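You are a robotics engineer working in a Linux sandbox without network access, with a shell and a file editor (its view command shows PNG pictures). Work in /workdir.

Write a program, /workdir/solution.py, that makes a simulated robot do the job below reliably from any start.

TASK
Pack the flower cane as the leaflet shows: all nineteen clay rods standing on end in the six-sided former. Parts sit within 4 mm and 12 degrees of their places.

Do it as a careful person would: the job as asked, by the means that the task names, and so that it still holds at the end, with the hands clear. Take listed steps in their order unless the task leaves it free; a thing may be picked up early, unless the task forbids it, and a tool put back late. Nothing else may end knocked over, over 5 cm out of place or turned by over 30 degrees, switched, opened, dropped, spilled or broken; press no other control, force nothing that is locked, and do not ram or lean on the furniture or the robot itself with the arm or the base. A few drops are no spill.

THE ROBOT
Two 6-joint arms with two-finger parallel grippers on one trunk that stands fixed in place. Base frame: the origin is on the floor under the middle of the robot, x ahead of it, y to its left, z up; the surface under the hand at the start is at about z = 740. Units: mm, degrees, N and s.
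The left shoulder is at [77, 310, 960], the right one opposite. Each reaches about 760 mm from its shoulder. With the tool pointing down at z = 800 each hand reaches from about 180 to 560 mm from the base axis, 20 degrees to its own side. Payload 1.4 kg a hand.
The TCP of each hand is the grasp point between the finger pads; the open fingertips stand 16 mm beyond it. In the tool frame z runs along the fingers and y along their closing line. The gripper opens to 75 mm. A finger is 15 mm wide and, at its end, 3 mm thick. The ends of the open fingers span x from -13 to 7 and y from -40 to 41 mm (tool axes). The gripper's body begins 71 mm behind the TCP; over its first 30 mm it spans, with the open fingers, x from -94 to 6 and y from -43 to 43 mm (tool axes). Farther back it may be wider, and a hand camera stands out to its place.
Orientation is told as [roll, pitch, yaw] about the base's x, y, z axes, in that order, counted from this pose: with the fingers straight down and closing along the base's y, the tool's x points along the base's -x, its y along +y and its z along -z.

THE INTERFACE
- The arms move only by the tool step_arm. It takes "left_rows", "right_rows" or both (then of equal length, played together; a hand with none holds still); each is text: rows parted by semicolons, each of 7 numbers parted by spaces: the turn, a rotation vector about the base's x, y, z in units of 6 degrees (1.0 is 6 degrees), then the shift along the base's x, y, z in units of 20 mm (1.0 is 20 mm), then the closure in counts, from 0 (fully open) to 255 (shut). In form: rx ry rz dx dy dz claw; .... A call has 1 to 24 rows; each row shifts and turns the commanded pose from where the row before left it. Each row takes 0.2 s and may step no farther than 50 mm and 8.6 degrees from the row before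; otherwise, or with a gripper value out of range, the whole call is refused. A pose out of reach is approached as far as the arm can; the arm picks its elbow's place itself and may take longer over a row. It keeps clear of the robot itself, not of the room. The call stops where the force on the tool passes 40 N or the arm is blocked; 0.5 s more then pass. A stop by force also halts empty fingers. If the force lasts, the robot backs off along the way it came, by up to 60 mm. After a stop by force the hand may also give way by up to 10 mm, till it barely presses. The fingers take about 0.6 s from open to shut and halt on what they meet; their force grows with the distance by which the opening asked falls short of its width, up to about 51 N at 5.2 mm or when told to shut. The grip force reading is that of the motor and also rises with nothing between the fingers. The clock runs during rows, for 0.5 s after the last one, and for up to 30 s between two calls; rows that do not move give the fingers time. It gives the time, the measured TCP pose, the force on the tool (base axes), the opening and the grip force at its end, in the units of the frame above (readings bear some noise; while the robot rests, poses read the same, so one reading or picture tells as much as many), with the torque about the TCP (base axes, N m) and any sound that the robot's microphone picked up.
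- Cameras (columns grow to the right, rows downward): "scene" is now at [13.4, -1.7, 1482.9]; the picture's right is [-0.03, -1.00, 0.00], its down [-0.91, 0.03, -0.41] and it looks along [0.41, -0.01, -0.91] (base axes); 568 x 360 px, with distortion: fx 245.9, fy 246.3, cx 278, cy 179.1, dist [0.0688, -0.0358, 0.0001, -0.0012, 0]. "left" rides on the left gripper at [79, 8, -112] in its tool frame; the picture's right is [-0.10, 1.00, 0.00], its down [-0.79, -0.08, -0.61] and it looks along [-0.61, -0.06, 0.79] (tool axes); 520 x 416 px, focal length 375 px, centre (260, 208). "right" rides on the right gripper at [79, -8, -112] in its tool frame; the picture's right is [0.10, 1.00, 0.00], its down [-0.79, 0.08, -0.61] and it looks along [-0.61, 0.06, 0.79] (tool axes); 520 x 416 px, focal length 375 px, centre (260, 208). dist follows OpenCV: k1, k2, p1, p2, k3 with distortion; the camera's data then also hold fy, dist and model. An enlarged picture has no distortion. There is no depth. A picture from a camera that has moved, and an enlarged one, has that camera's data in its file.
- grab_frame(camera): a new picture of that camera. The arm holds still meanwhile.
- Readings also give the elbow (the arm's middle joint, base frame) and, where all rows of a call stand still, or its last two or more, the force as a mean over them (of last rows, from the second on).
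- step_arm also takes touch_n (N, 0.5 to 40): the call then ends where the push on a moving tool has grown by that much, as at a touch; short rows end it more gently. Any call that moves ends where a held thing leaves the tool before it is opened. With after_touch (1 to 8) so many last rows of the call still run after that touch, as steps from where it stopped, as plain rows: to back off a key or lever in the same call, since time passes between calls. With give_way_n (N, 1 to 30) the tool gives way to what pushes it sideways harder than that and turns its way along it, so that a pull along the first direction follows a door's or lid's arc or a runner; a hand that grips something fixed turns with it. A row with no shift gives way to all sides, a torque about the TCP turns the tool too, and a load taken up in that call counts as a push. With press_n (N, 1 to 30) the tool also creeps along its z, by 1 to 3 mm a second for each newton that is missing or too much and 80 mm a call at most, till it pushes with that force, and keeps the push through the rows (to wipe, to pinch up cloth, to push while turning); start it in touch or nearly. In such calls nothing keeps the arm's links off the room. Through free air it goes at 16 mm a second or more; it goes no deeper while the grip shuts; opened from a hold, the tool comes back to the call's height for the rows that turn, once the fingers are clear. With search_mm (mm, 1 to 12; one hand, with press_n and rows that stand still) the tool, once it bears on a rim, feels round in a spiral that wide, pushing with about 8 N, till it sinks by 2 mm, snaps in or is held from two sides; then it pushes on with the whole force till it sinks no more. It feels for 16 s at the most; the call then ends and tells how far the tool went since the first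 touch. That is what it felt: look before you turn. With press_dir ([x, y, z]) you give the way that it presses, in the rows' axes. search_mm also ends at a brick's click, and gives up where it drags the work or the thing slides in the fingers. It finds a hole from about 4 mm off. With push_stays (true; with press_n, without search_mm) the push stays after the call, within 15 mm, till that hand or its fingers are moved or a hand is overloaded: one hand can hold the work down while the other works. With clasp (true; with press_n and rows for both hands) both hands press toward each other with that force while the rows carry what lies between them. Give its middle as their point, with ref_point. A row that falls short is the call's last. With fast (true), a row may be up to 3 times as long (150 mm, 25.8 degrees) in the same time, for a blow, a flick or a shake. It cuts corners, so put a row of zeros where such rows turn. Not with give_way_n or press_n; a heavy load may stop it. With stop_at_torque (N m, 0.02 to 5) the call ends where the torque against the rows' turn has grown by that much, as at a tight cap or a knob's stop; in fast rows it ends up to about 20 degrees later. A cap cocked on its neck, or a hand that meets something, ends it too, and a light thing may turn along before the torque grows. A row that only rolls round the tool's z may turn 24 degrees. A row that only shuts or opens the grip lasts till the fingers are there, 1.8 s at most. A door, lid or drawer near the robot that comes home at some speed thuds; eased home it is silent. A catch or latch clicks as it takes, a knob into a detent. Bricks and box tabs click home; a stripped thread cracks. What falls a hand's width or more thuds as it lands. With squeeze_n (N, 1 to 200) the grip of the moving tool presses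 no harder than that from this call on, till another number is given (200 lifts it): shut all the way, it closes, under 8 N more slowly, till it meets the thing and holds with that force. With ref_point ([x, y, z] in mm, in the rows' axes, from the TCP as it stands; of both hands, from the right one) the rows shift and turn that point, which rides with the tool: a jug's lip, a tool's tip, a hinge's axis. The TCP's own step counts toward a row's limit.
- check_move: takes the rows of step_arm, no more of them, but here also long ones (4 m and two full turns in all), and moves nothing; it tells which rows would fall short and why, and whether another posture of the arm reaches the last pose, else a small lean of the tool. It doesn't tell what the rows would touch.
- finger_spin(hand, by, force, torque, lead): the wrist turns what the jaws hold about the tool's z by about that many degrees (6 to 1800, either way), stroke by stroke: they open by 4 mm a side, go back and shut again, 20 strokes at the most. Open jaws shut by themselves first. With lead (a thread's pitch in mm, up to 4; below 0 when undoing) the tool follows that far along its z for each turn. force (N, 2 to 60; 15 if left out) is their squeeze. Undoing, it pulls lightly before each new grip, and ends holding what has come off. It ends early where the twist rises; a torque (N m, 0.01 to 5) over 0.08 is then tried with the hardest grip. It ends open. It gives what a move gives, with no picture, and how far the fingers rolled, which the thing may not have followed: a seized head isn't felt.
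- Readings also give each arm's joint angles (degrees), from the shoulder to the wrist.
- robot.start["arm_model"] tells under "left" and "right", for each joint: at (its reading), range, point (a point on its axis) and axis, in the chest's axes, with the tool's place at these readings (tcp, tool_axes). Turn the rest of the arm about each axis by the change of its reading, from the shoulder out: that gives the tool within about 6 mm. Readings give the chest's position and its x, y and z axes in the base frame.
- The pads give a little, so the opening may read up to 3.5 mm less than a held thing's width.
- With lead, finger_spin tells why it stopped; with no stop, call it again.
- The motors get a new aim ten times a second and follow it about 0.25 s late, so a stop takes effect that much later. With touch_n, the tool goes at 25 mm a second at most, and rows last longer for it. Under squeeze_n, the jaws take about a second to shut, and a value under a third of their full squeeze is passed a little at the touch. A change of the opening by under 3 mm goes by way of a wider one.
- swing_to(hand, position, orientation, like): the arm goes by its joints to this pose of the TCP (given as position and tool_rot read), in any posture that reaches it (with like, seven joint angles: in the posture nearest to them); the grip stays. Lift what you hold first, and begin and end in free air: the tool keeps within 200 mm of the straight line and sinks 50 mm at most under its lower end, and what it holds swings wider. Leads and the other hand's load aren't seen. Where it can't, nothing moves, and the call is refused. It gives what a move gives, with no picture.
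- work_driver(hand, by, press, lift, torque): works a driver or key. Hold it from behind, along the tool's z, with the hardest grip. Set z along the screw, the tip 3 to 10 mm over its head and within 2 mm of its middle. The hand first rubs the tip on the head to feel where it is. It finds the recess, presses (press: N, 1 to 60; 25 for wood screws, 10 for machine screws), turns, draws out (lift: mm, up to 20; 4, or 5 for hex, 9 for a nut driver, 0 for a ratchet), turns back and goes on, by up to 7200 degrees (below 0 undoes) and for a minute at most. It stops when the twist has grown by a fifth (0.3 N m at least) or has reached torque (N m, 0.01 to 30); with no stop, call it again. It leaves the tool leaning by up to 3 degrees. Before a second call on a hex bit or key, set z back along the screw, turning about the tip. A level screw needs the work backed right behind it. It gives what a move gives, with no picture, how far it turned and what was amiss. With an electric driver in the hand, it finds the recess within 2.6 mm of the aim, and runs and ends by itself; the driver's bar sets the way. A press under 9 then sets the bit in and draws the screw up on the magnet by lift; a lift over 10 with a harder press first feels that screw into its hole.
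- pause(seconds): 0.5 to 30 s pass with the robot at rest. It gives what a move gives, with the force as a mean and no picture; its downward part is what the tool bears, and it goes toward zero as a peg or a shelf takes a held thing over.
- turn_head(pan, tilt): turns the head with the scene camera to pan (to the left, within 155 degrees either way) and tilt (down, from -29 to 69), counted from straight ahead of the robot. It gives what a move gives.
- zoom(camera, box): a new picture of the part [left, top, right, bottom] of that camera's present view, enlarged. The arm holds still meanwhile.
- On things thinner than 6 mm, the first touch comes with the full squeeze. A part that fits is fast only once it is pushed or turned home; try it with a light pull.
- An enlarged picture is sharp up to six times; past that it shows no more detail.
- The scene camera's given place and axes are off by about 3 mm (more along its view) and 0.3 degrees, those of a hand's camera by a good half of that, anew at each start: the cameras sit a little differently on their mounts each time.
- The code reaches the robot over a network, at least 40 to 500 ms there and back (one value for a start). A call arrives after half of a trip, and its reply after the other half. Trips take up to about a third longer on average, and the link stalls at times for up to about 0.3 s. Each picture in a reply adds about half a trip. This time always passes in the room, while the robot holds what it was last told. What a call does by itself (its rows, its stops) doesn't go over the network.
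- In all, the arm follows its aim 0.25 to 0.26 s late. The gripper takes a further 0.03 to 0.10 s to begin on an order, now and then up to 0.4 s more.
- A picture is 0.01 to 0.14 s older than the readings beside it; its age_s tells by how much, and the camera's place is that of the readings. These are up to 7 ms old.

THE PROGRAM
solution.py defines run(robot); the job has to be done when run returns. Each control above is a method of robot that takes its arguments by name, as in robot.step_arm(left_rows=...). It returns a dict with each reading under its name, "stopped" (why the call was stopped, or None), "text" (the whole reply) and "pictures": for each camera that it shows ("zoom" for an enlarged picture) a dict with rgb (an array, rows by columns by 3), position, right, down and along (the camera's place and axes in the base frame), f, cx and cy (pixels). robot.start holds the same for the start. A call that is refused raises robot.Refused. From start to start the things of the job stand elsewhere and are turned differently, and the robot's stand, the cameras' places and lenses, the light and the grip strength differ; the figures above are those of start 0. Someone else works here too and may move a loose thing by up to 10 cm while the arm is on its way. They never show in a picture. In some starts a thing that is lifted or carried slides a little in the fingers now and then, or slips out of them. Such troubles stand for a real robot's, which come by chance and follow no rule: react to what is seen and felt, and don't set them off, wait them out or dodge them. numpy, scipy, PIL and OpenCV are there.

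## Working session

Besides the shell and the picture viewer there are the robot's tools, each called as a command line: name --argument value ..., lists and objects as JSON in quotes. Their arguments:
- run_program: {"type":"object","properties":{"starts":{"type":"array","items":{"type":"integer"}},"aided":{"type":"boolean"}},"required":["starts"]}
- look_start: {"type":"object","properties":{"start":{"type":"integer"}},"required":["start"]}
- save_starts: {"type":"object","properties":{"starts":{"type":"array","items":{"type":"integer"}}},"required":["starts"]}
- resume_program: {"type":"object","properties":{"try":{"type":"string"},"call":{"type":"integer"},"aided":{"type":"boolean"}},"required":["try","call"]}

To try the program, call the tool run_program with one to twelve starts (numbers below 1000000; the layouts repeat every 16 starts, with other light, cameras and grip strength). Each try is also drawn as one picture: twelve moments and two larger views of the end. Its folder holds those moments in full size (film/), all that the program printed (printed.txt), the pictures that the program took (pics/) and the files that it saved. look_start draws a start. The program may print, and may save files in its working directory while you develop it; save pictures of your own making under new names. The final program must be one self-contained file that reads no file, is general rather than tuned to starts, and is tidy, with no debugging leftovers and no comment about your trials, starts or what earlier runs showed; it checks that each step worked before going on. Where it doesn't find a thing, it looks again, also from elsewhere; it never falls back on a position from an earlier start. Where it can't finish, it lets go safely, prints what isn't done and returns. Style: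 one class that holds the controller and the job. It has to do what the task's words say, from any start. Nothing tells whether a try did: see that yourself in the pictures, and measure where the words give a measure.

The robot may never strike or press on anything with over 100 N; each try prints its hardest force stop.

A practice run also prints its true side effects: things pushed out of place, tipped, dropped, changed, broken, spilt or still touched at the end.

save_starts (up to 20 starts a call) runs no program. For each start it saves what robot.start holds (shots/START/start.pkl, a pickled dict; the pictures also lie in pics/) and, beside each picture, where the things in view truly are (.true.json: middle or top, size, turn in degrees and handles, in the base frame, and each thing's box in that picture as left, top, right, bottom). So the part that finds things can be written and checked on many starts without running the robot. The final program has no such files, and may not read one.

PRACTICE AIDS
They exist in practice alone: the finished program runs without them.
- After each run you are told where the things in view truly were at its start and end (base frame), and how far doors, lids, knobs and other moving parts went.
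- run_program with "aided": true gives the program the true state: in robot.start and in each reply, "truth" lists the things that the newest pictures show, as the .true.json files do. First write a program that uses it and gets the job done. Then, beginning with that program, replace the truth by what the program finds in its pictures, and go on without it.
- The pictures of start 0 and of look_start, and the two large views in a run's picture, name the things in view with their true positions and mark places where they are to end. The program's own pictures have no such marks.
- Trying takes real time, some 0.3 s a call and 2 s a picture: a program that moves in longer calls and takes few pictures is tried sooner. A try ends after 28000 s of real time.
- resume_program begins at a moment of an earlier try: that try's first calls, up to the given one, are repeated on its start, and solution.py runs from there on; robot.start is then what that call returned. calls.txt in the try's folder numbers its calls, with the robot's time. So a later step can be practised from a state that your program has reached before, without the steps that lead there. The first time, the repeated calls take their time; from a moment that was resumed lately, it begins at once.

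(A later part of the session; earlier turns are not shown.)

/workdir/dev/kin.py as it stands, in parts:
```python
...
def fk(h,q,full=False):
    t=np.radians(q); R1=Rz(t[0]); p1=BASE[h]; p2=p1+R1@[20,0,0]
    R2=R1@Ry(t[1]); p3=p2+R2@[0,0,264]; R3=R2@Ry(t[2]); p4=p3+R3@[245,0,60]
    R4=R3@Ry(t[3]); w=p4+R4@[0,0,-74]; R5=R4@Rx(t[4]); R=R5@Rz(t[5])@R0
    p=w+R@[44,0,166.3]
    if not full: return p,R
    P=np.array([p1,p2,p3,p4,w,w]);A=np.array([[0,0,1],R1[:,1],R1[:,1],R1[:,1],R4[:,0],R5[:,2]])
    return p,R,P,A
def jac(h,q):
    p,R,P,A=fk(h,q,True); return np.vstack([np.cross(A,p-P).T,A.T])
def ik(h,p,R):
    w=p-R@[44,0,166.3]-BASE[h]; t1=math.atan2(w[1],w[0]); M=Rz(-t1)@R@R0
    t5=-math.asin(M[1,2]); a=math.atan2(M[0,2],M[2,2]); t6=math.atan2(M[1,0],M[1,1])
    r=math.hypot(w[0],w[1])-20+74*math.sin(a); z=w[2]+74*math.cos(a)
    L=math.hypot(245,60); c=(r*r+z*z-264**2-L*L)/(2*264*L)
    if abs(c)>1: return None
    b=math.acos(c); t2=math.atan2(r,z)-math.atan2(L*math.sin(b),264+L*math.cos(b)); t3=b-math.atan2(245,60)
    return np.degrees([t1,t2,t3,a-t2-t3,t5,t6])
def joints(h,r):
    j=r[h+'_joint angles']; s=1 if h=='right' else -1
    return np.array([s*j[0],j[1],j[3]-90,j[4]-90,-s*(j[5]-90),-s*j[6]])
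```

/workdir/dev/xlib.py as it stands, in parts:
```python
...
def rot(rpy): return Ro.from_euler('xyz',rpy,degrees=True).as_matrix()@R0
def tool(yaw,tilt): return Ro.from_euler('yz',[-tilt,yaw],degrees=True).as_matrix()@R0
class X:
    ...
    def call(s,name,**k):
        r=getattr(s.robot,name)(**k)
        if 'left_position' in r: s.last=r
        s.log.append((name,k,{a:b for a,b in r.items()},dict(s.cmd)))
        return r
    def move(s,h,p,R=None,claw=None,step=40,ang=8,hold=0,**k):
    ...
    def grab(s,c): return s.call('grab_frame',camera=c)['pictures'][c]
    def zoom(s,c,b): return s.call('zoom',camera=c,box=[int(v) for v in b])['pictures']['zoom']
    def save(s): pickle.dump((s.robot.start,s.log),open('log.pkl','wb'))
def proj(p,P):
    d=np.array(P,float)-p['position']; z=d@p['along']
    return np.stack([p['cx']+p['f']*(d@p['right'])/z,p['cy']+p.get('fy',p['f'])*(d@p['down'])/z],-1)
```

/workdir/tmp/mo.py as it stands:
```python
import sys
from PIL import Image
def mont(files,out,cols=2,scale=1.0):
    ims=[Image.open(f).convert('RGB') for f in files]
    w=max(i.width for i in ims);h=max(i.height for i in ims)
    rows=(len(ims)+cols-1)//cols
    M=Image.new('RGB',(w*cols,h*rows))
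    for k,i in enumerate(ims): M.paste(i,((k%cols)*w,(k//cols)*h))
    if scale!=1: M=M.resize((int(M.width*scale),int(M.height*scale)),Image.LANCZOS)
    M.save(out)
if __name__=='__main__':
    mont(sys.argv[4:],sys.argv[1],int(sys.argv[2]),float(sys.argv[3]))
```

View /workdir/tmp/a.png

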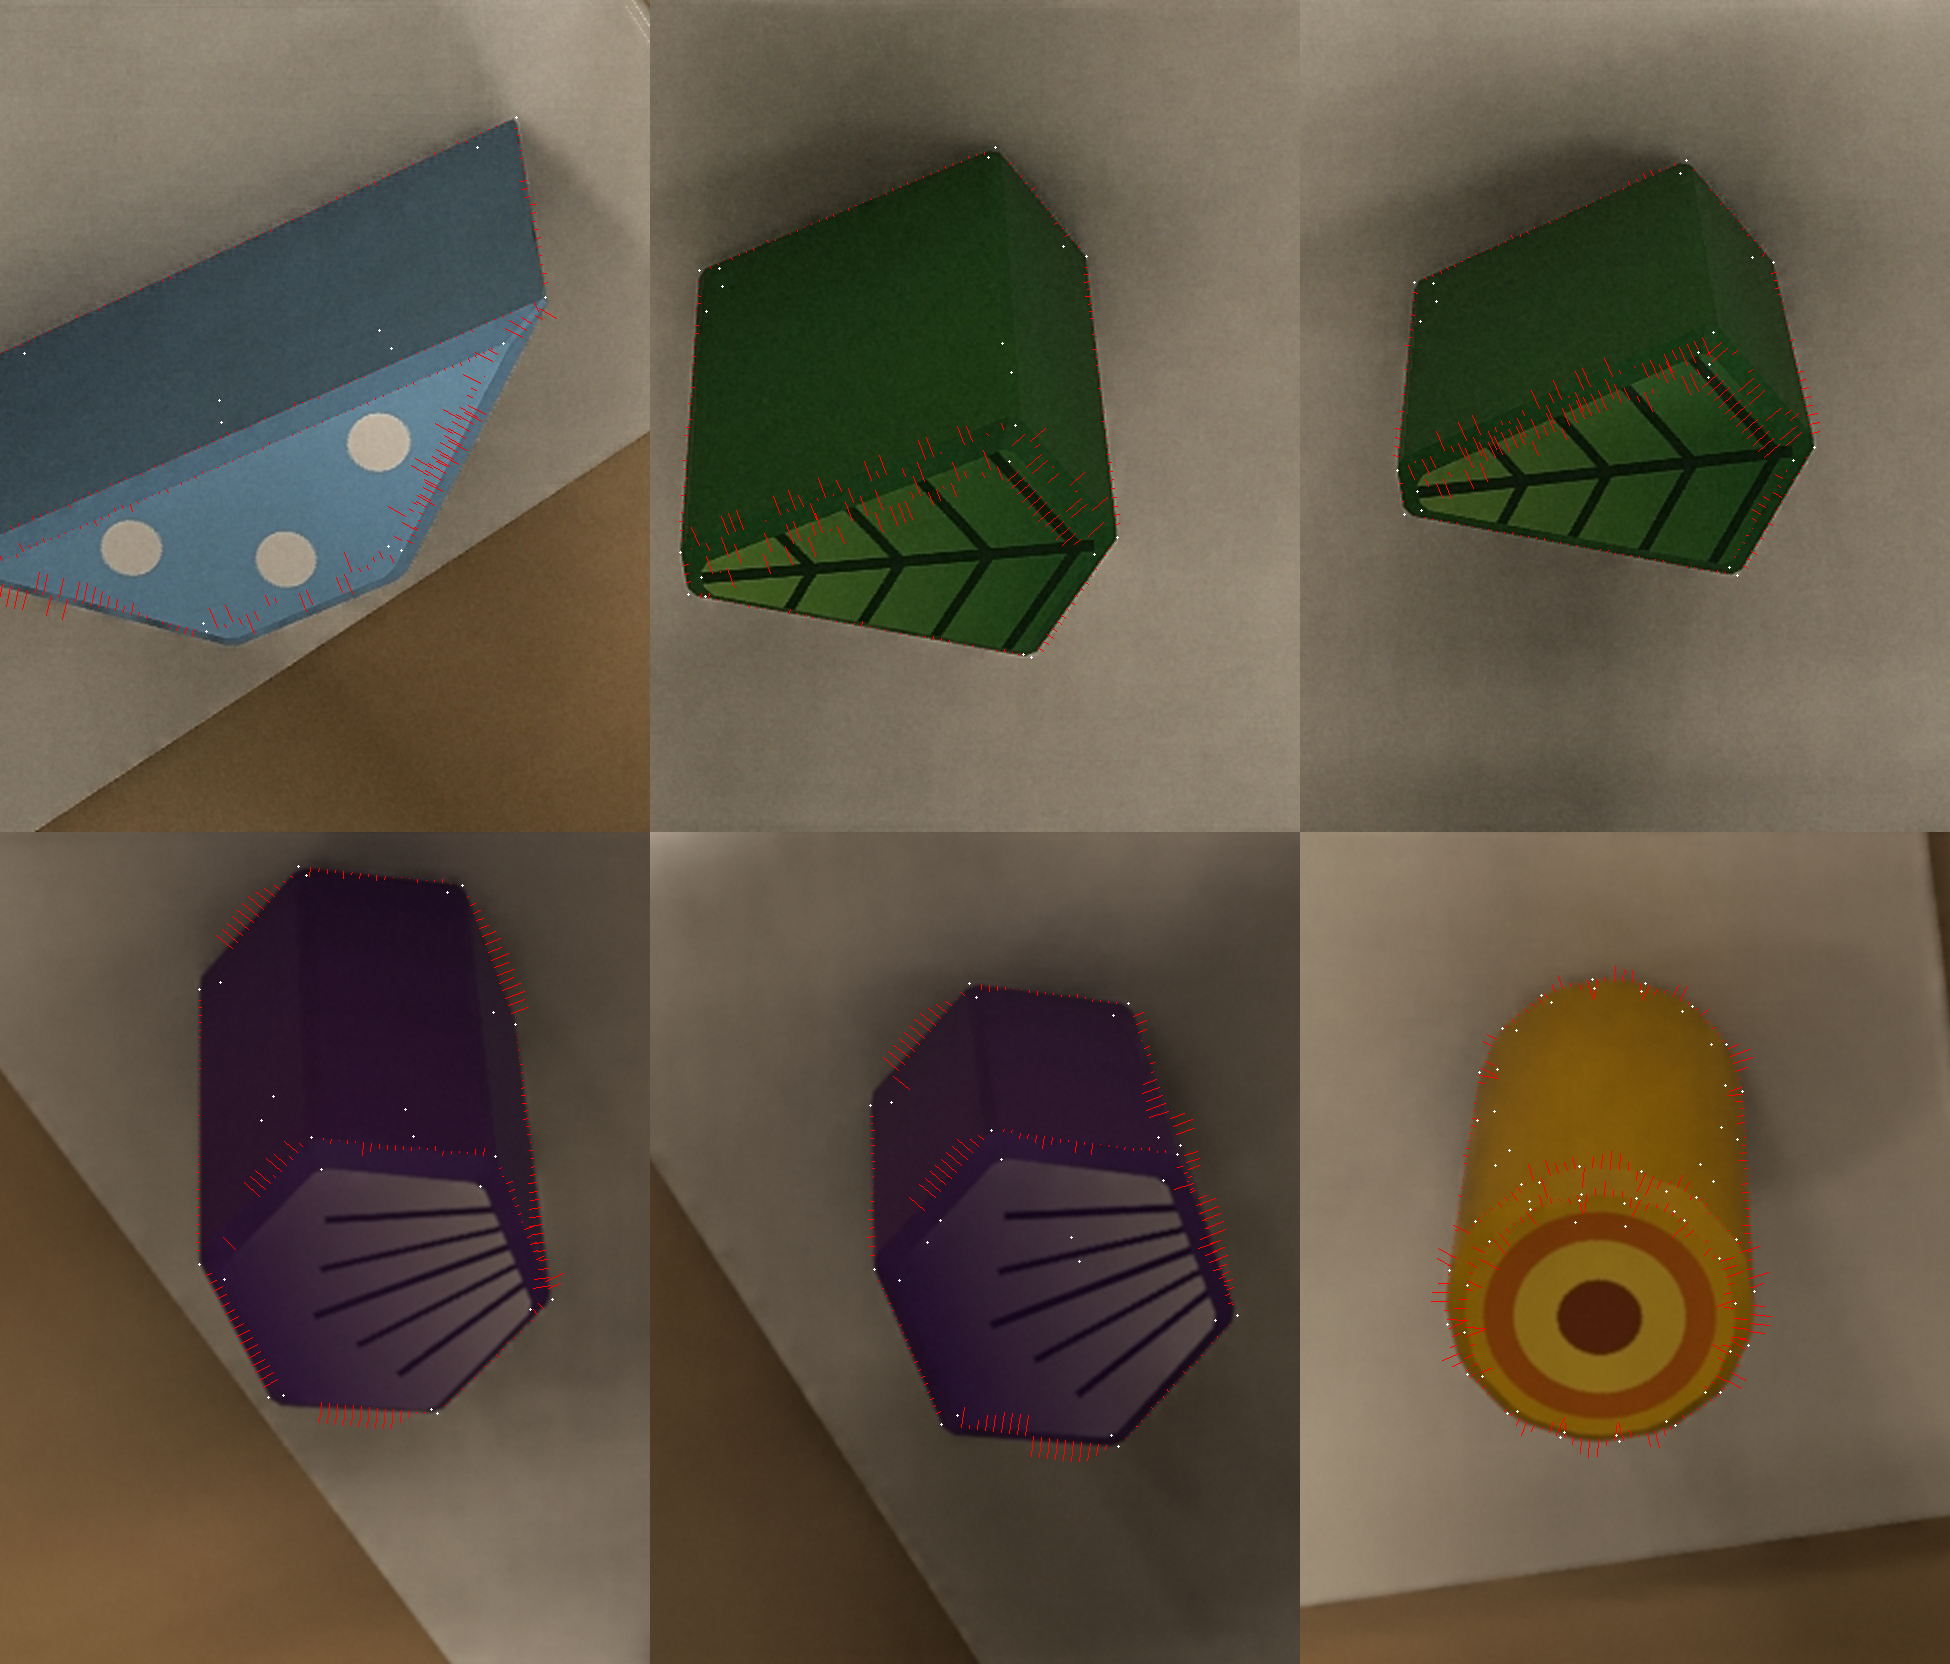

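```bash
cd /workdir; cat > dev/e4.py <<'E'
def run(robot):
    x=X(robot)
    def look(h,P,half=44):
        x.call('pause',seconds=0.5)
        p=x.grab(h)
        for Q in P:
            u=proj(p,Q)
            x.zoom(h,[u[0]-half*1.6,u[1]-half*1.28,u[0]+half*1.6,u[1]+half*1.28])
    T=[t for t in robot.start['truth'] if t['tilt']>45]
    print(T)
    C=np.array(T[0]['centre']); h='left' if C[1]>0 else 'right'
    x.move(h,C+[0,0,170],tool(0,0))
    for yaw,tilt in ((0,0),(45,10),(90,10),(45,0),(0,-10),(-45,10),(-90,10)):
        if C[0]>480 and tilt<0: tilt=25
        x.move(h,C+[0,0,70],tool(yaw,tilt))
        look(h,[C])
    x.save()
E
cat dev/xlib.py dev/e4.py > solution.py
```

```text
(no output)
```

run_program --starts '[7,8]' --aided true

```text
start 7: the program ran to its end; ended at 23 s after 29 calls; force stops 0; side effects: none; picture: runs/007_start7/film.png
truly, at the start (base frame, mm): petal rod middle [374.0, 170.0, 763.0], turned -96.0 degrees; petal rod middle [371.0, 227.0, 763.0], turned -99.0 degrees; petal rod middle [369.0, 284.0, 763.0], turned -98.0 degrees; petal rod middle [449.0, 173.0, 763.0], turned -78.0 degrees; petal rod middle [514.0, 256.0, 750.0], turned 108.0 degrees; petal rod middle [459.0, 305.0, 763.0], turned 2.0 degrees; leaf rod middle [367.0, 343.0, 763.0], turned -99.0 degrees; leaf rod middle [442.0, 346.0, 763.0], turned -90.0 degrees; leaf rod middle [365.0, 402.0, 763.0], turned -100.0 degrees; leaf rod middle [362.0, -296.0, 763.0], turned -98.0 degrees; leaf rod middle [434.0, -319.0, 763.0], turned -109.0 degrees; leaf rod middle [329.0, -358.0, 763.0], turned -155.0 degrees; filler rod middle [415.0, -131.0, 763.0], turned -120.0 degrees; filler rod middle [398.0, -185.0, 763.0], turned -102.0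 degrees; filler rod middle [380.0, -240.0, 763.0], turned -115.0 degrees; filler rod middle [491.0, -155.0, 763.0], turned -111.0 degrees
truly, at the end (base frame, mm): petal rod middle [374.0, 170.0, 763.0], turned -96.0 degrees; petal rod middle [371.0, 227.0, 763.0], turned -99.0 degrees; petal rod middle [369.0, 284.0, 763.0], turned -98.0 degrees; petal rod middle [449.0, 173.0, 763.0], turned -78.0 degrees; petal rod middle [514.0, 256.0, 750.0], turned 108.0 degrees; petal rod middle [459.0, 305.0, 763.0], turned 2.0 degrees; leaf rod middle [367.0, 343.0, 763.0], turned -99.0 degrees; leaf rod middle [442.0, 346.0, 763.0], turned -90.0 degrees; leaf rod middle [365.0, 402.0, 763.0], turned -100.0 degrees; leaf rod middle [362.0, -296.0, 763.0], turned -98.0 degrees; leaf rod middle [434.0, -319.0, 763.0], turned -109.0 degrees; leaf rod middle [329.0, -358.0, 763.0], turned -155.0 degrees; filler rod middle [415.0, -131.0, 763.0], turned -120.0 degrees; filler rod middle [398.0, -185.0, 763.0], turned -102.0 degrees; filler rod middle [380.0, -240.0, 763.0], turned -115.0 degrees; filler rod middle [491.0, -155.0, 763.0], turned -111.0 degrees
[{'name': 'petal rod', 'centre': [514.0, 256.0, 750.0], 'size': [19.0, 22.0, 34.0], 'yaw': 108.0, 'tilt': 90, 'foot_top_z': [740.0, 759.0]}]
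left t 1.6 cmd [514. 256. 920.] err [-10.   -4.8   3. ] [-0.5 -2.4  0.6] F [-4.3, 0.1, -2.2] gap 75.0 0.1 q [5.6, 53.7, 0.0, 39.0, 84.9, 89.8, 6.2] None []
left t 2.9 cmd [514. 256. 820.] err [-15.1  -4.3  11.9] [-0.3 -0.6  0.4] F [1.3, -0.5, 1.0] gap 75.0 0.1 q [5.6, 54.2, 0.0, 59.1, 66.1, 89.8, 6.0] None []
left t 6.0 cmd [514. 256. 820.] err [-21.6  -5.2  -7.1] [-0.5  2.1 -3. ] F [2.7, -1.0, -0.5] gap 75.0 0.0 q [4.9, 45.5, 0.0, 78.5, 51.2, 96.7, 46.5] None []
left t 9.1 cmd [514. 256. 820.] err [-14.9  -7.3  -6.8] [-0.5  0.6 -3.1] F [2.4, -0.9, -1.0] gap 75.0 0.1 q [4.6, 45.3, 0.0, 78.7, 56.8, 99.5, 91.5] None []
left t 12.1 cmd [514. 256. 820.] err [-13.   -3.9   6.5] [ 1.2 -1.5  2.5] F [-3.9, 0.3, 0.5] gap 75.0 0.1 q [2.3, 49.5, 0.0, 68.8, 60.2, 91.3, 49.8] None []
left t 15.4 cmd [514. 256. 820.] err [-23.7  -1.5  -6.5] [-0.3  2.9  2.5] F [2.4, -0.3, -1.1] gap 75.0 0.1 q [6.3, 33.5, 0.0, 100.5, 24.0, 93.0, 8.3] None []
left t 18.6 cmd [514. 256. 820.] err [-13.8   0.4   6.5] [ 0.1 -1.5  2.1] F [-3.9, 0.4, 0.3] gap 75.0 0.0 q [6.8, 42.8, 0.0, 80.2, 47.5, 84.4, -35.7] None []
left t 21.6 cmd [514. 256. 820.] err [-14.3   2.    5.8] [ 0.4 -0.7  3.2] F [-4.0, 1.0, -0.2] gap 75.0 0.0 q [7.5, 43.1, 0.0, 79.6, 54.8, 80.7, -79.2] None []

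start 8: the program ran to its end; ended at 33 s after 29 calls; force stops 0; side effects: none; picture: runs/007_start8/film.png
truly, at the start (base frame, mm): petal rod middle [356.0, 241.0, 763.0], turned -126.0 degrees; petal rod middle [382.0, 292.0, 763.0], turned -129.0 degrees; petal rod middle [408.0, 342.0, 763.0], turned -128.0 degrees; petal rod middle [422.0, 207.0, 763.0], turned -108.0 degrees; petal rod middle [449.0, 257.0, 763.0], turned -125.0 degrees; petal rod middle [475.0, 308.0, 763.0], turned -121.0 degrees; leaf rod middle [435.0, 395.0, 763.0], turned -129.0 degrees; leaf rod middle [502.0, 360.0, 763.0], turned -120.0 degrees; leaf rod middle [462.0, 447.0, 763.0], turned -129.0 degrees; leaf rod middle [452.0, -244.0, 763.0], turned -103.0 degrees; leaf rod middle [522.0, -273.0, 763.0], turned -114.0 degrees; leaf rod middle [370.0, -283.0, 746.0], turned 55.0 degrees; filler rod middle [518.0, -84.0, 763.0], turned -124.0 degrees; filler rod middle [481.0, -125.0, 763.0], turned 69.0 degrees; filler rod middle [475.0, -189.0, 763.0], turned -120.0 degrees; filler rod middle [592.0, -114.0, 763.0], turned -116.0 degrees
truly, at the end (base frame, mm): petal rod middle [356.0, 241.0, 763.0], turned -126.0 degrees; petal rod middle [382.0, 292.0, 763.0], turned -129.0 degrees; petal rod middle [408.0, 342.0, 763.0], turned -128.0 degrees; petal rod middle [422.0, 207.0, 763.0], turned -108.0 degrees; petal rod middle [449.0, 257.0, 763.0], turned -125.0 degrees; petal rod middle [475.0, 308.0, 763.0], turned -121.0 degrees; leaf rod middle [435.0, 395.0, 763.0], turned -129.0 degrees; leaf rod middle [502.0, 360.0, 763.0], turned -120.0 degrees; leaf rod middle [462.0, 447.0, 763.0], turned -129.0 degrees; leaf rod middle [452.0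, -244.0, 763.0], turned -103.0 degrees; leaf rod middle [522.0, -273.0, 763.0], turned -114.0 degrees; leaf rod middle [370.0, -283.0, 746.0], turned 55.0 degrees; filler rod middle [518.0, -84.0, 763.0], turned -124.0 degrees; filler rod middle [481.0, -125.0, 763.0], turned 69.0 degrees; filler rod middle [475.0, -189.0, 763.0], turned -120.0 degrees; filler rod middle [592.0, -114.0, 763.0], turned -116.0 degrees
[{'name': 'leaf rod', 'centre': [370.0, -283.0, 746.0], 'size': [27.0, 18.0, 34.0], 'yaw': 55.0, 'tilt': 90, 'foot_top_z': [733.0, 759.0]}]
right t 1.5 cmd [ 370. -283.  916.] err [-7.5 -3.7  1.6] [-0.1  1.1  1.7] F [-3.4, -0.5, -1.0] gap 74.9 0.1 q [2.4, 18.8, 0.0, 97.1, 65.3, 90.1, 0.7] None []
right t 3.0 cmd [ 370. -283.  816.] err [-5.3 -1.5  8.7] [-0.1  1.2  0.6] F [0.3, 0.2, 0.7] gap 74.9 0.2 q [2.6, 26.8, 0.0, 108.4, 46.0, 90.1, 2.1] None []
right t 7.4 cmd [ 370. -283.  816.] err [-3.4 -3.4 -3.1] [-0.9  1.7 -3.2] F [1.2, -0.4, -0.6] gap 74.9 0.0 q [4.6, 20.6, 0.0, 119.7, 33.6, 84.7, -36.9] None []
right t 12.0 cmd [ 370. -283.  816.] err [ 2.6 -3.8 -3.4] [-0.8 -0.1 -3.3] F [1.6, -0.4, -0.7] gap 74.9 0.0 q [5.5, 20.0, 0.0, 120.4, 38.1, 80.9, -81.1] None []
right t 16.5 cmd [ 370. -283.  816.] err [-0.5 -0.5  0.8] [ 1.1 -0.7  2.5] F [-2.8, -0.5, 0.4] gap 74.9 0.0 q [7.7, 24.8, 0.0, 113.1, 41.3, 88.9, -39.9] None []
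right t 21.2 cmd [ 370. -283.  816.] err [-1.5 -0.9  1.8] [ 0.1 -0.9  2. ] F [-2.8, 0.6, -0.3] gap 74.9 0.1 q [2.8, 35.3, 0.0, 98.8, 55.0, 89.8, 0.7] None []
right t 26.1 cmd [ 370. -283.  816.] err [-5.4  1.9 -2.5] [0.9 2.3 2.6] F [2.0, 0.6, -0.5] gap 74.9 0.1 q [1.2, 20.6, 0.0, 119.4, 35.0, 96.0, 43.2] None []
right t 30.7 cmd [ 370. -283.  816.] err [ 2.3  3.2 -3.7] [0.6 0.  3.1] F [2.2, -0.4, -0.2] gap 74.9 0.1 q [0.7, 20.0, 0.0, 120.3, 39.2, 99.4, 87.6] None []
```

```bash
cd /workdir; ls runs; python3 tmp/mo.py tmp/a.png 4 0.9 runs/*_start7/pics/*zoom.png runs/*_start8/pics/*zoom.png
```

```text
002_start1
003_start0
004_start10
005_start10
006_start10
007_start7
007_start8
```

View /workdir/tmp/a.png

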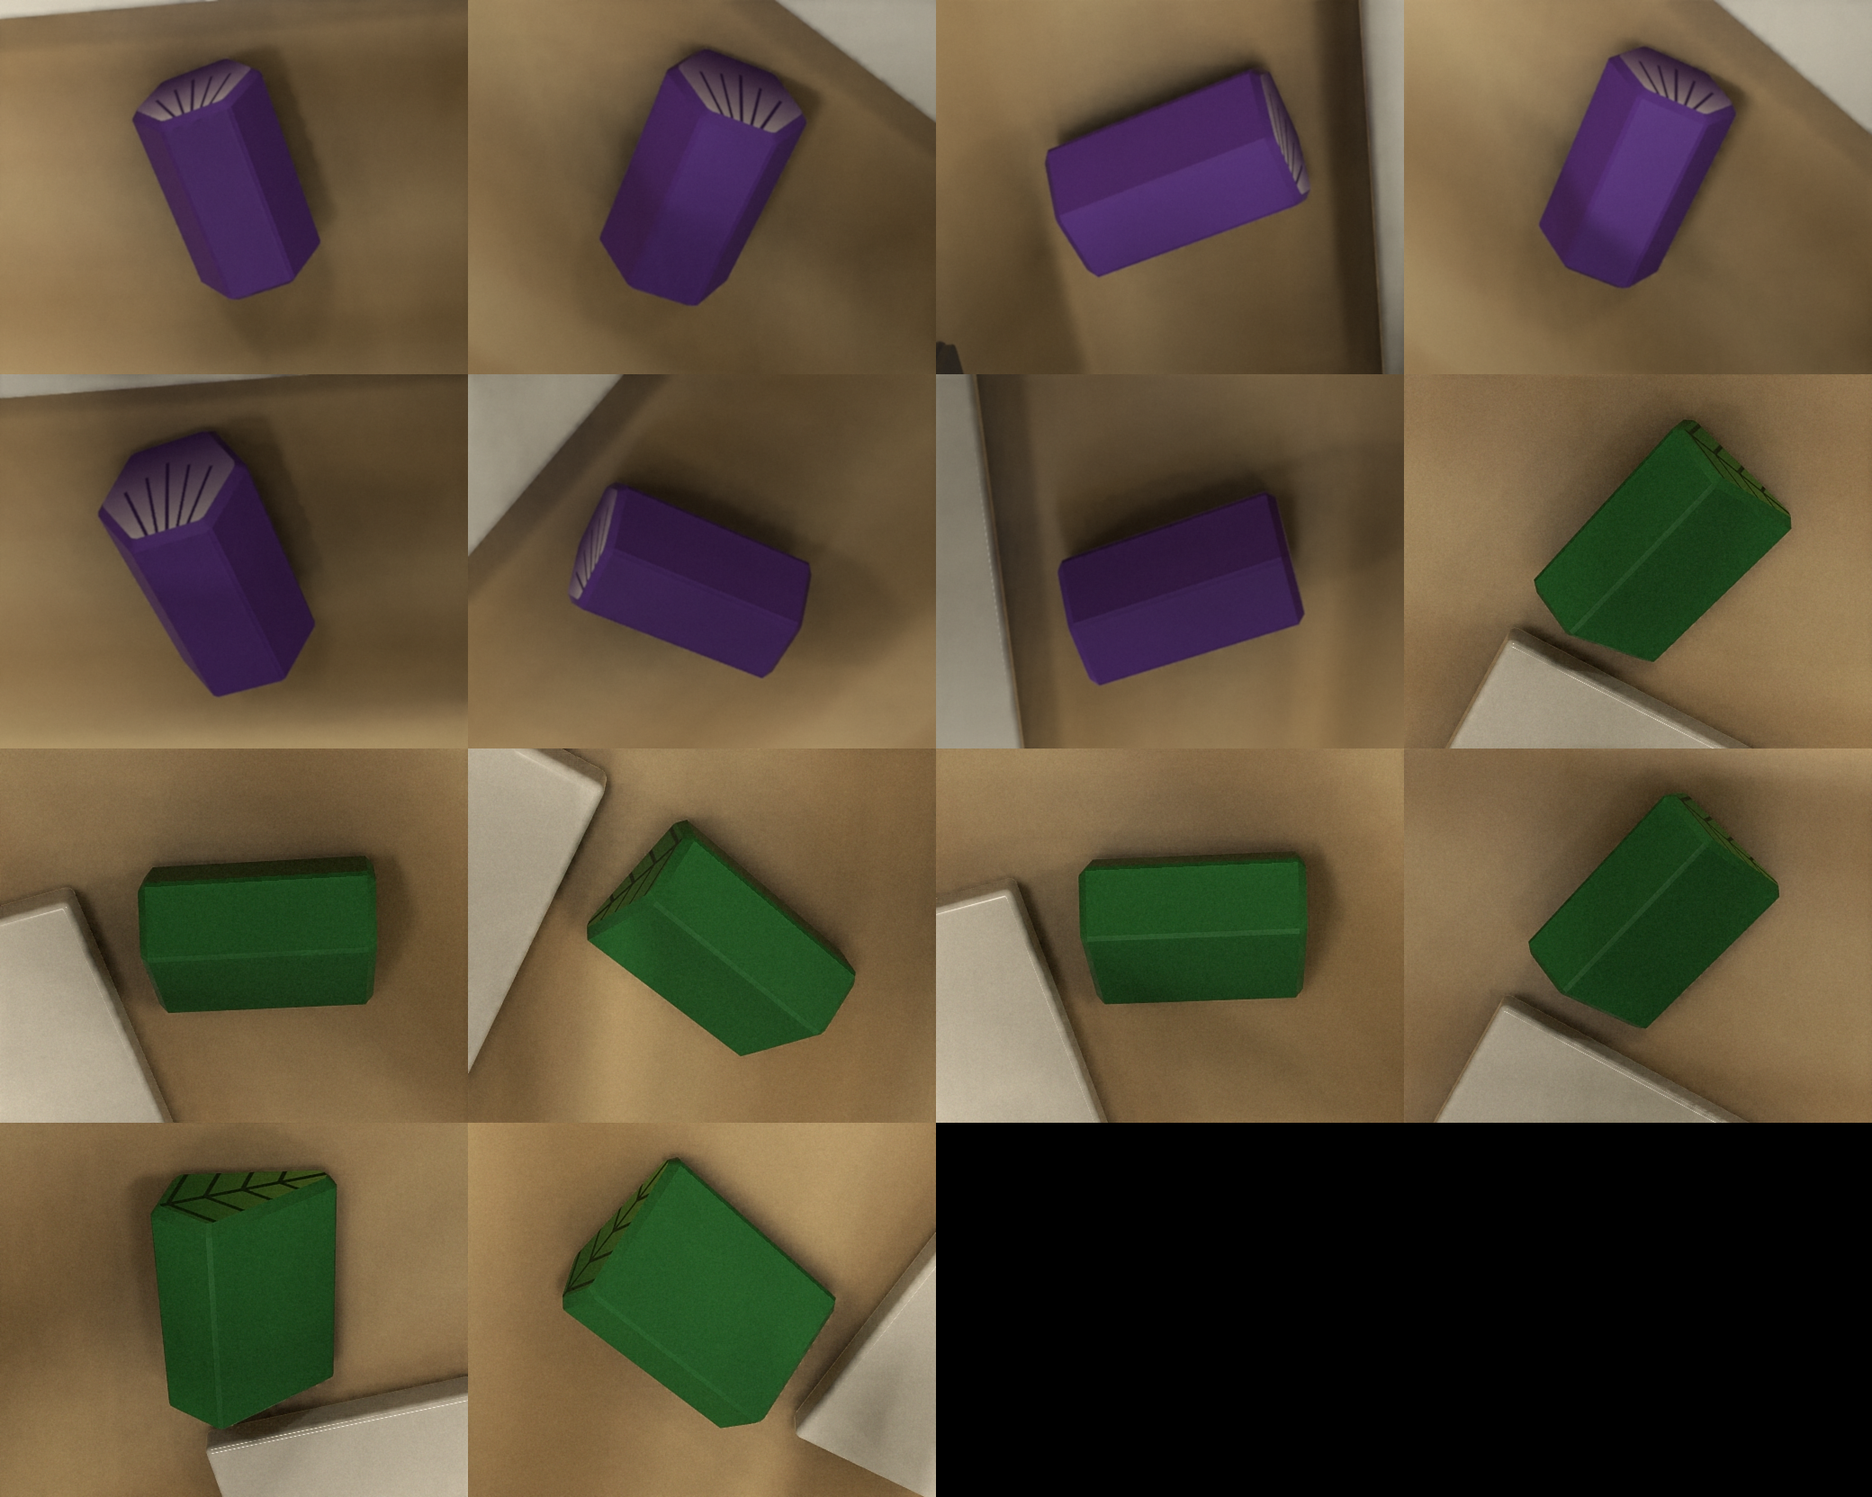

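```bash
cd /workdir; cat > dev/e5.py <<'E'
def run(robot):
    x=X(robot); h='right'
    def rows(qs,**k):
        out=[]
        for q in qs:
            p,R=fk(h,q); p0,Ra=x.cmd[h]
            rv=np.degrees(Ro.from_matrix(R@Ra.T).as_rotvec())
            out.append(' '.join('%.5f'%v for v in [*(rv/6),*((p-p0)/20)])+' %d'%x.claw[h]); x.cmd[h]=(p,R)
        return x.call('step_arm',**{h+'_rows':';'.join(out)},**k)
    x.call('turn_head',pan=0,tilt=55)
    x.move(h,[400,-200,930],tool(20,10))
    x.move(h,[480,-40,830],tool(30,10),claw=170,hold=6)
    q0=ik(h,*x.cmd[h])
    A=np.array([.9,2.6,2.6,2.6,2.2,2.2])
    seq=np.r_[np.arange(0,1,.05),np.arange(1,-1,-.05),np.arange(-1,1,.05),np.arange(1,0,-.1)]
    for i,s in enumerate(seq):
        q=q0+A*s*np.array([1,1,-1,1,1,1])
        rows([q,q])
        if i%4==0: x.grab(h)
    rng=np.random.default_rng(0)
    D=np.array([.6,2.4,2.0,1.8,1.2,1.2])
    for i in range(12):
        q=q0+rng.normal(size=6)*.7
        k=np.arange(22); w=(1-k/22*.8)*(np.where(k%2,1,-1) if i<6 else np.where((k//2)%2,1,-1))
        rows([q+D*a*np.array([1,1,-1,1,1,1])*1.3 for a in w]+[q,q])
        x.grab(h)
    x.save()
E
cat dev/xlib.py dev/kin.py dev/e5.py > solution.py
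```

```text
(no output)
```

run_program --starts '[10]'

```text
start 10: the program ran to its end; ended at 213 s after 165 calls; force stops 0; side effects: none; picture: runs/008_start10/film.png
truly, at the start (base frame, mm): petal rod middle [433.0, 103.0, 763.0], turned -94.0 degrees; petal rod middle [429.0, 160.0, 763.0], turned -97.0 degrees; petal rod middle [424.0, 216.0, 763.0], turned -96.0 degrees; petal rod middle [508.0, 109.0, 763.0], turned -76.0 degrees; petal rod middle [504.0, 165.0, 763.0], turned -93.0 degrees; petal rod middle [499.0, 222.0, 763.0], turned -89.0 degrees; leaf rod middle [420.0, 275.0, 763.0], turned -97.0 degrees; leaf rod middle [495.0, 281.0, 763.0], turned -88.0 degrees; leaf rod middle [415.0, 334.0, 763.0], turned -97.0 degrees; leaf rod middle [502.0, -366.0, 763.0], turned -84.0 degrees; leaf rod middle [577.0, -371.0, 763.0], turned -95.0 degrees; leaf rod middle [498.0, -425.0, 763.0], turned -107.0 degrees; filler rod middle [514.0, -194.0, 763.0], turned -106.0 degrees; filler rod middle [510.0, -250.0, 763.0], turned -89.0 degrees; filler rod middle [522.0, -306.0, 763.0], turned 71.0 degrees; filler rod middle [594.0, -199.0, 763.0], turned -97.0 degrees
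truly, at the end (base frame, mm): petal rod middle [433.0, 103.0, 763.0], turned -94.0 degrees; petal rod middle [429.0, 160.0, 763.0], turned -97.0 degrees; petal rod middle [424.0, 216.0, 763.0], turned -96.0 degrees; petal rod middle [508.0, 109.0, 763.0], turned -76.0 degrees; petal rod middle [504.0, 165.0, 763.0], turned -93.0 degrees; petal rod middle [499.0, 222.0, 763.0], turned -89.0 degrees; leaf rod middle [420.0, 275.0, 763.0], turned -97.0 degrees; leaf rod middle [495.0, 281.0, 763.0], turned -88.0 degrees; leaf rod middle [415.0, 334.0, 763.0], turned -97.0 degrees; leaf rod middle [498.0, -425.0, 763.0], turned -107.0 degrees; filler rod middle [514.0, -194.0, 763.0], turned -106.0 degrees; filler rod middle [594.0, -199.0, 763.0], turned -97.0 degrees; center rod middle [490.0, 338.0, 763.0], turned -86.0 degrees; clay work tile middle [464.0, 221.0, 743.0], turned -86.0 degrees; leaflet middle [751.0, -117.0, 873.0], turned -92.0 degrees; clay work tile middle [546.0, -311.0, 743.0], turned -94.0 degrees
right t 3.6 cmd [ 400. -200.  930.] err [-10.   -1.8   3. ] [0.1 0.8 1.1] F [-2.6, -0.9, -0.7] gap 75.0 0.1 q [16.6, 17.5, 0.0, 94.1, 59.2, 88.9, -4.3] None []
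right t 6.7 cmd [480. -40. 830.] err [0.5 0.4 6.4] [ 0.9 -0.4  0.7] F [-5.0, -3.4, -0.1] gap 24.9 0.0 q [31.6, 57.2, 0.0, 51.7, 60.3, 89.6, 1.0] None []
```

```bash
cd /workdir; python3 -c "import matplotlib; print(matplotlib.__version__)"; cat >> dev/kin.py <<'E'
def fuse(h,r):
    q=joints(h,r); p,R=fk(h,q); J=jac(h,q)*np.pi/180
    e=np.r_[(np.array(r[h+'_position'])-p)/.07,Ro.from_matrix(rot(r[h+'_tool_rot'])@R.T).as_rotvec()/np.radians(.035),np.zeros(6)]
    A=np.vstack([J[:3]/.07,J[3:]/np.radians(.035),np.eye(6)/.035])
    return q+np.linalg.lstsq(A,e,rcond=None)[0]
E
cat > tmp/plot.py <<'E'
import numpy as np,cv2
def plot(series,w=520,h=360,title=''):
    im=np.full((h,w,3),255,np.uint8)
    X=np.concatenate([np.asarray(s[0],float) for s in series]);Y=np.concatenate([np.asarray(s[1],float) for s in series])
    x0,x1,y0,y1=np.nanmin(X),np.nanmax(X)+1e-9,np.nanmin(Y),np.nanmax(Y)+1e-9
    f=lambda x,y:(int(45+(x-x0)/(x1-x0)*(w-55)),int(h-25-(y-y0)/(y1-y0)*(h-45)))
    for v in np.linspace(y0,y1,6):
        cv2.line(im,f(x0,v),f(x1,v),(225,225,225));cv2.putText(im,'%.2f'%v,(0,f(x0,v)[1]+4),0,.38,(0,0,0))
    for v in np.linspace(x0,x1,6):
        cv2.line(im,f(v,y0),f(v,y1),(225,225,225));cv2.putText(im,'%.2f'%v,(f(v,y0)[0]-18,h-8),0,.38,(0,0,0))
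    for s,c in zip(series,[(220,0,0),(0,140,0),(0,0,220),(200,120,0),(150,0,150),(0,150,150)]*5):
        P=[f(a,b) for a,b in zip(s[0],s[1]) if np.isfinite(b)]
        for a in P: cv2.circle(im,a,2,c,-1)
        if len(s)<3:
            for a,b in zip(P,P[1:]): cv2.line(im,a,b,c,1,cv2.LINE_AA)
    cv2.putText(im,title,(50,14),0,.5,(0,0,0));return im
def grid(ims,cols,fn):
    from PIL import Image
    while len(ims)%cols: ims.append(np.zeros_like(ims[0]))
    Image.fromarray(np.vstack([np.hstack(ims[i:i+cols]) for i in range(0,len(ims),cols)])).save(fn)
E
cat > tmp/k2.py <<'E'
import sys
for f in('xlib','kin'): exec(open(f'dev/{f}.py').read())
sys.path.insert(0,'tmp');from plot import *
np.set_printoptions(precision=2,suppress=True,linewidth=200,floatmode='fixed',sign=' ')
st,log=pickle.load(open('runs/008_start10/log.pkl','rb'));h='right'
S=[(ik(h,*c[h]),fuse(h,r)) for n,k,r,c in log if n=='step_arm'][2:]
C,Q=map(np.array,zip(*S))
ims=[plot([(C[:110,j],Q[:110,j])],title=f'J{j+1} q vs c') for j in range(6)]+[plot([(np.arange(110),C[:110,j]-Q[:110,j])],title=f'J{j+1} c-q') for j in range(6)]
grid(ims,3,'tmp/a.png')
print((C-Q)[110:])
E
python3 tmp/k2.py
```

```text
[[-0.10 -0.69 -0.34 -0.06 -0.17 -0.09]
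 [ 0.13 -0.01 -0.53  0.08 -0.04 -0.02]
 [-0.14 -0.35 -0.61  0.29 -0.06 -0.11]
 [ 0.05  0.47 -0.42  0.11 -0.09  0.28]
 [ 0.07 -0.15  0.08 -0.28  0.10  0.19]
 [-0.05 -0.33 -0.20  0.14  0.17  0.09]
 [ 0.00 -0.10 -0.27 -0.13  0.13  0.04]
 [ 0.05 -0.58  0.69 -0.43 -0.07 -0.21]
 [ 0.11 -0.39  0.68 -0.46  0.10 -0.10]
 [ 0.16 -0.43  0.76 -0.36 -0.12 -0.29]
 [-0.02 -0.55  1.00 -0.80  0.07 -0.16]
 [ 0.15 -0.74  1.01 -0.78 -0.03 -0.33]]Traceback (most recent call last):
  File "<string>", line 1, in <module>
    import matplotlib; print(matplotlib.__version__)
    ^^^^^^^^^^^^^^^^^
ModuleNotFoundError: No module named 'matplotlib'
```

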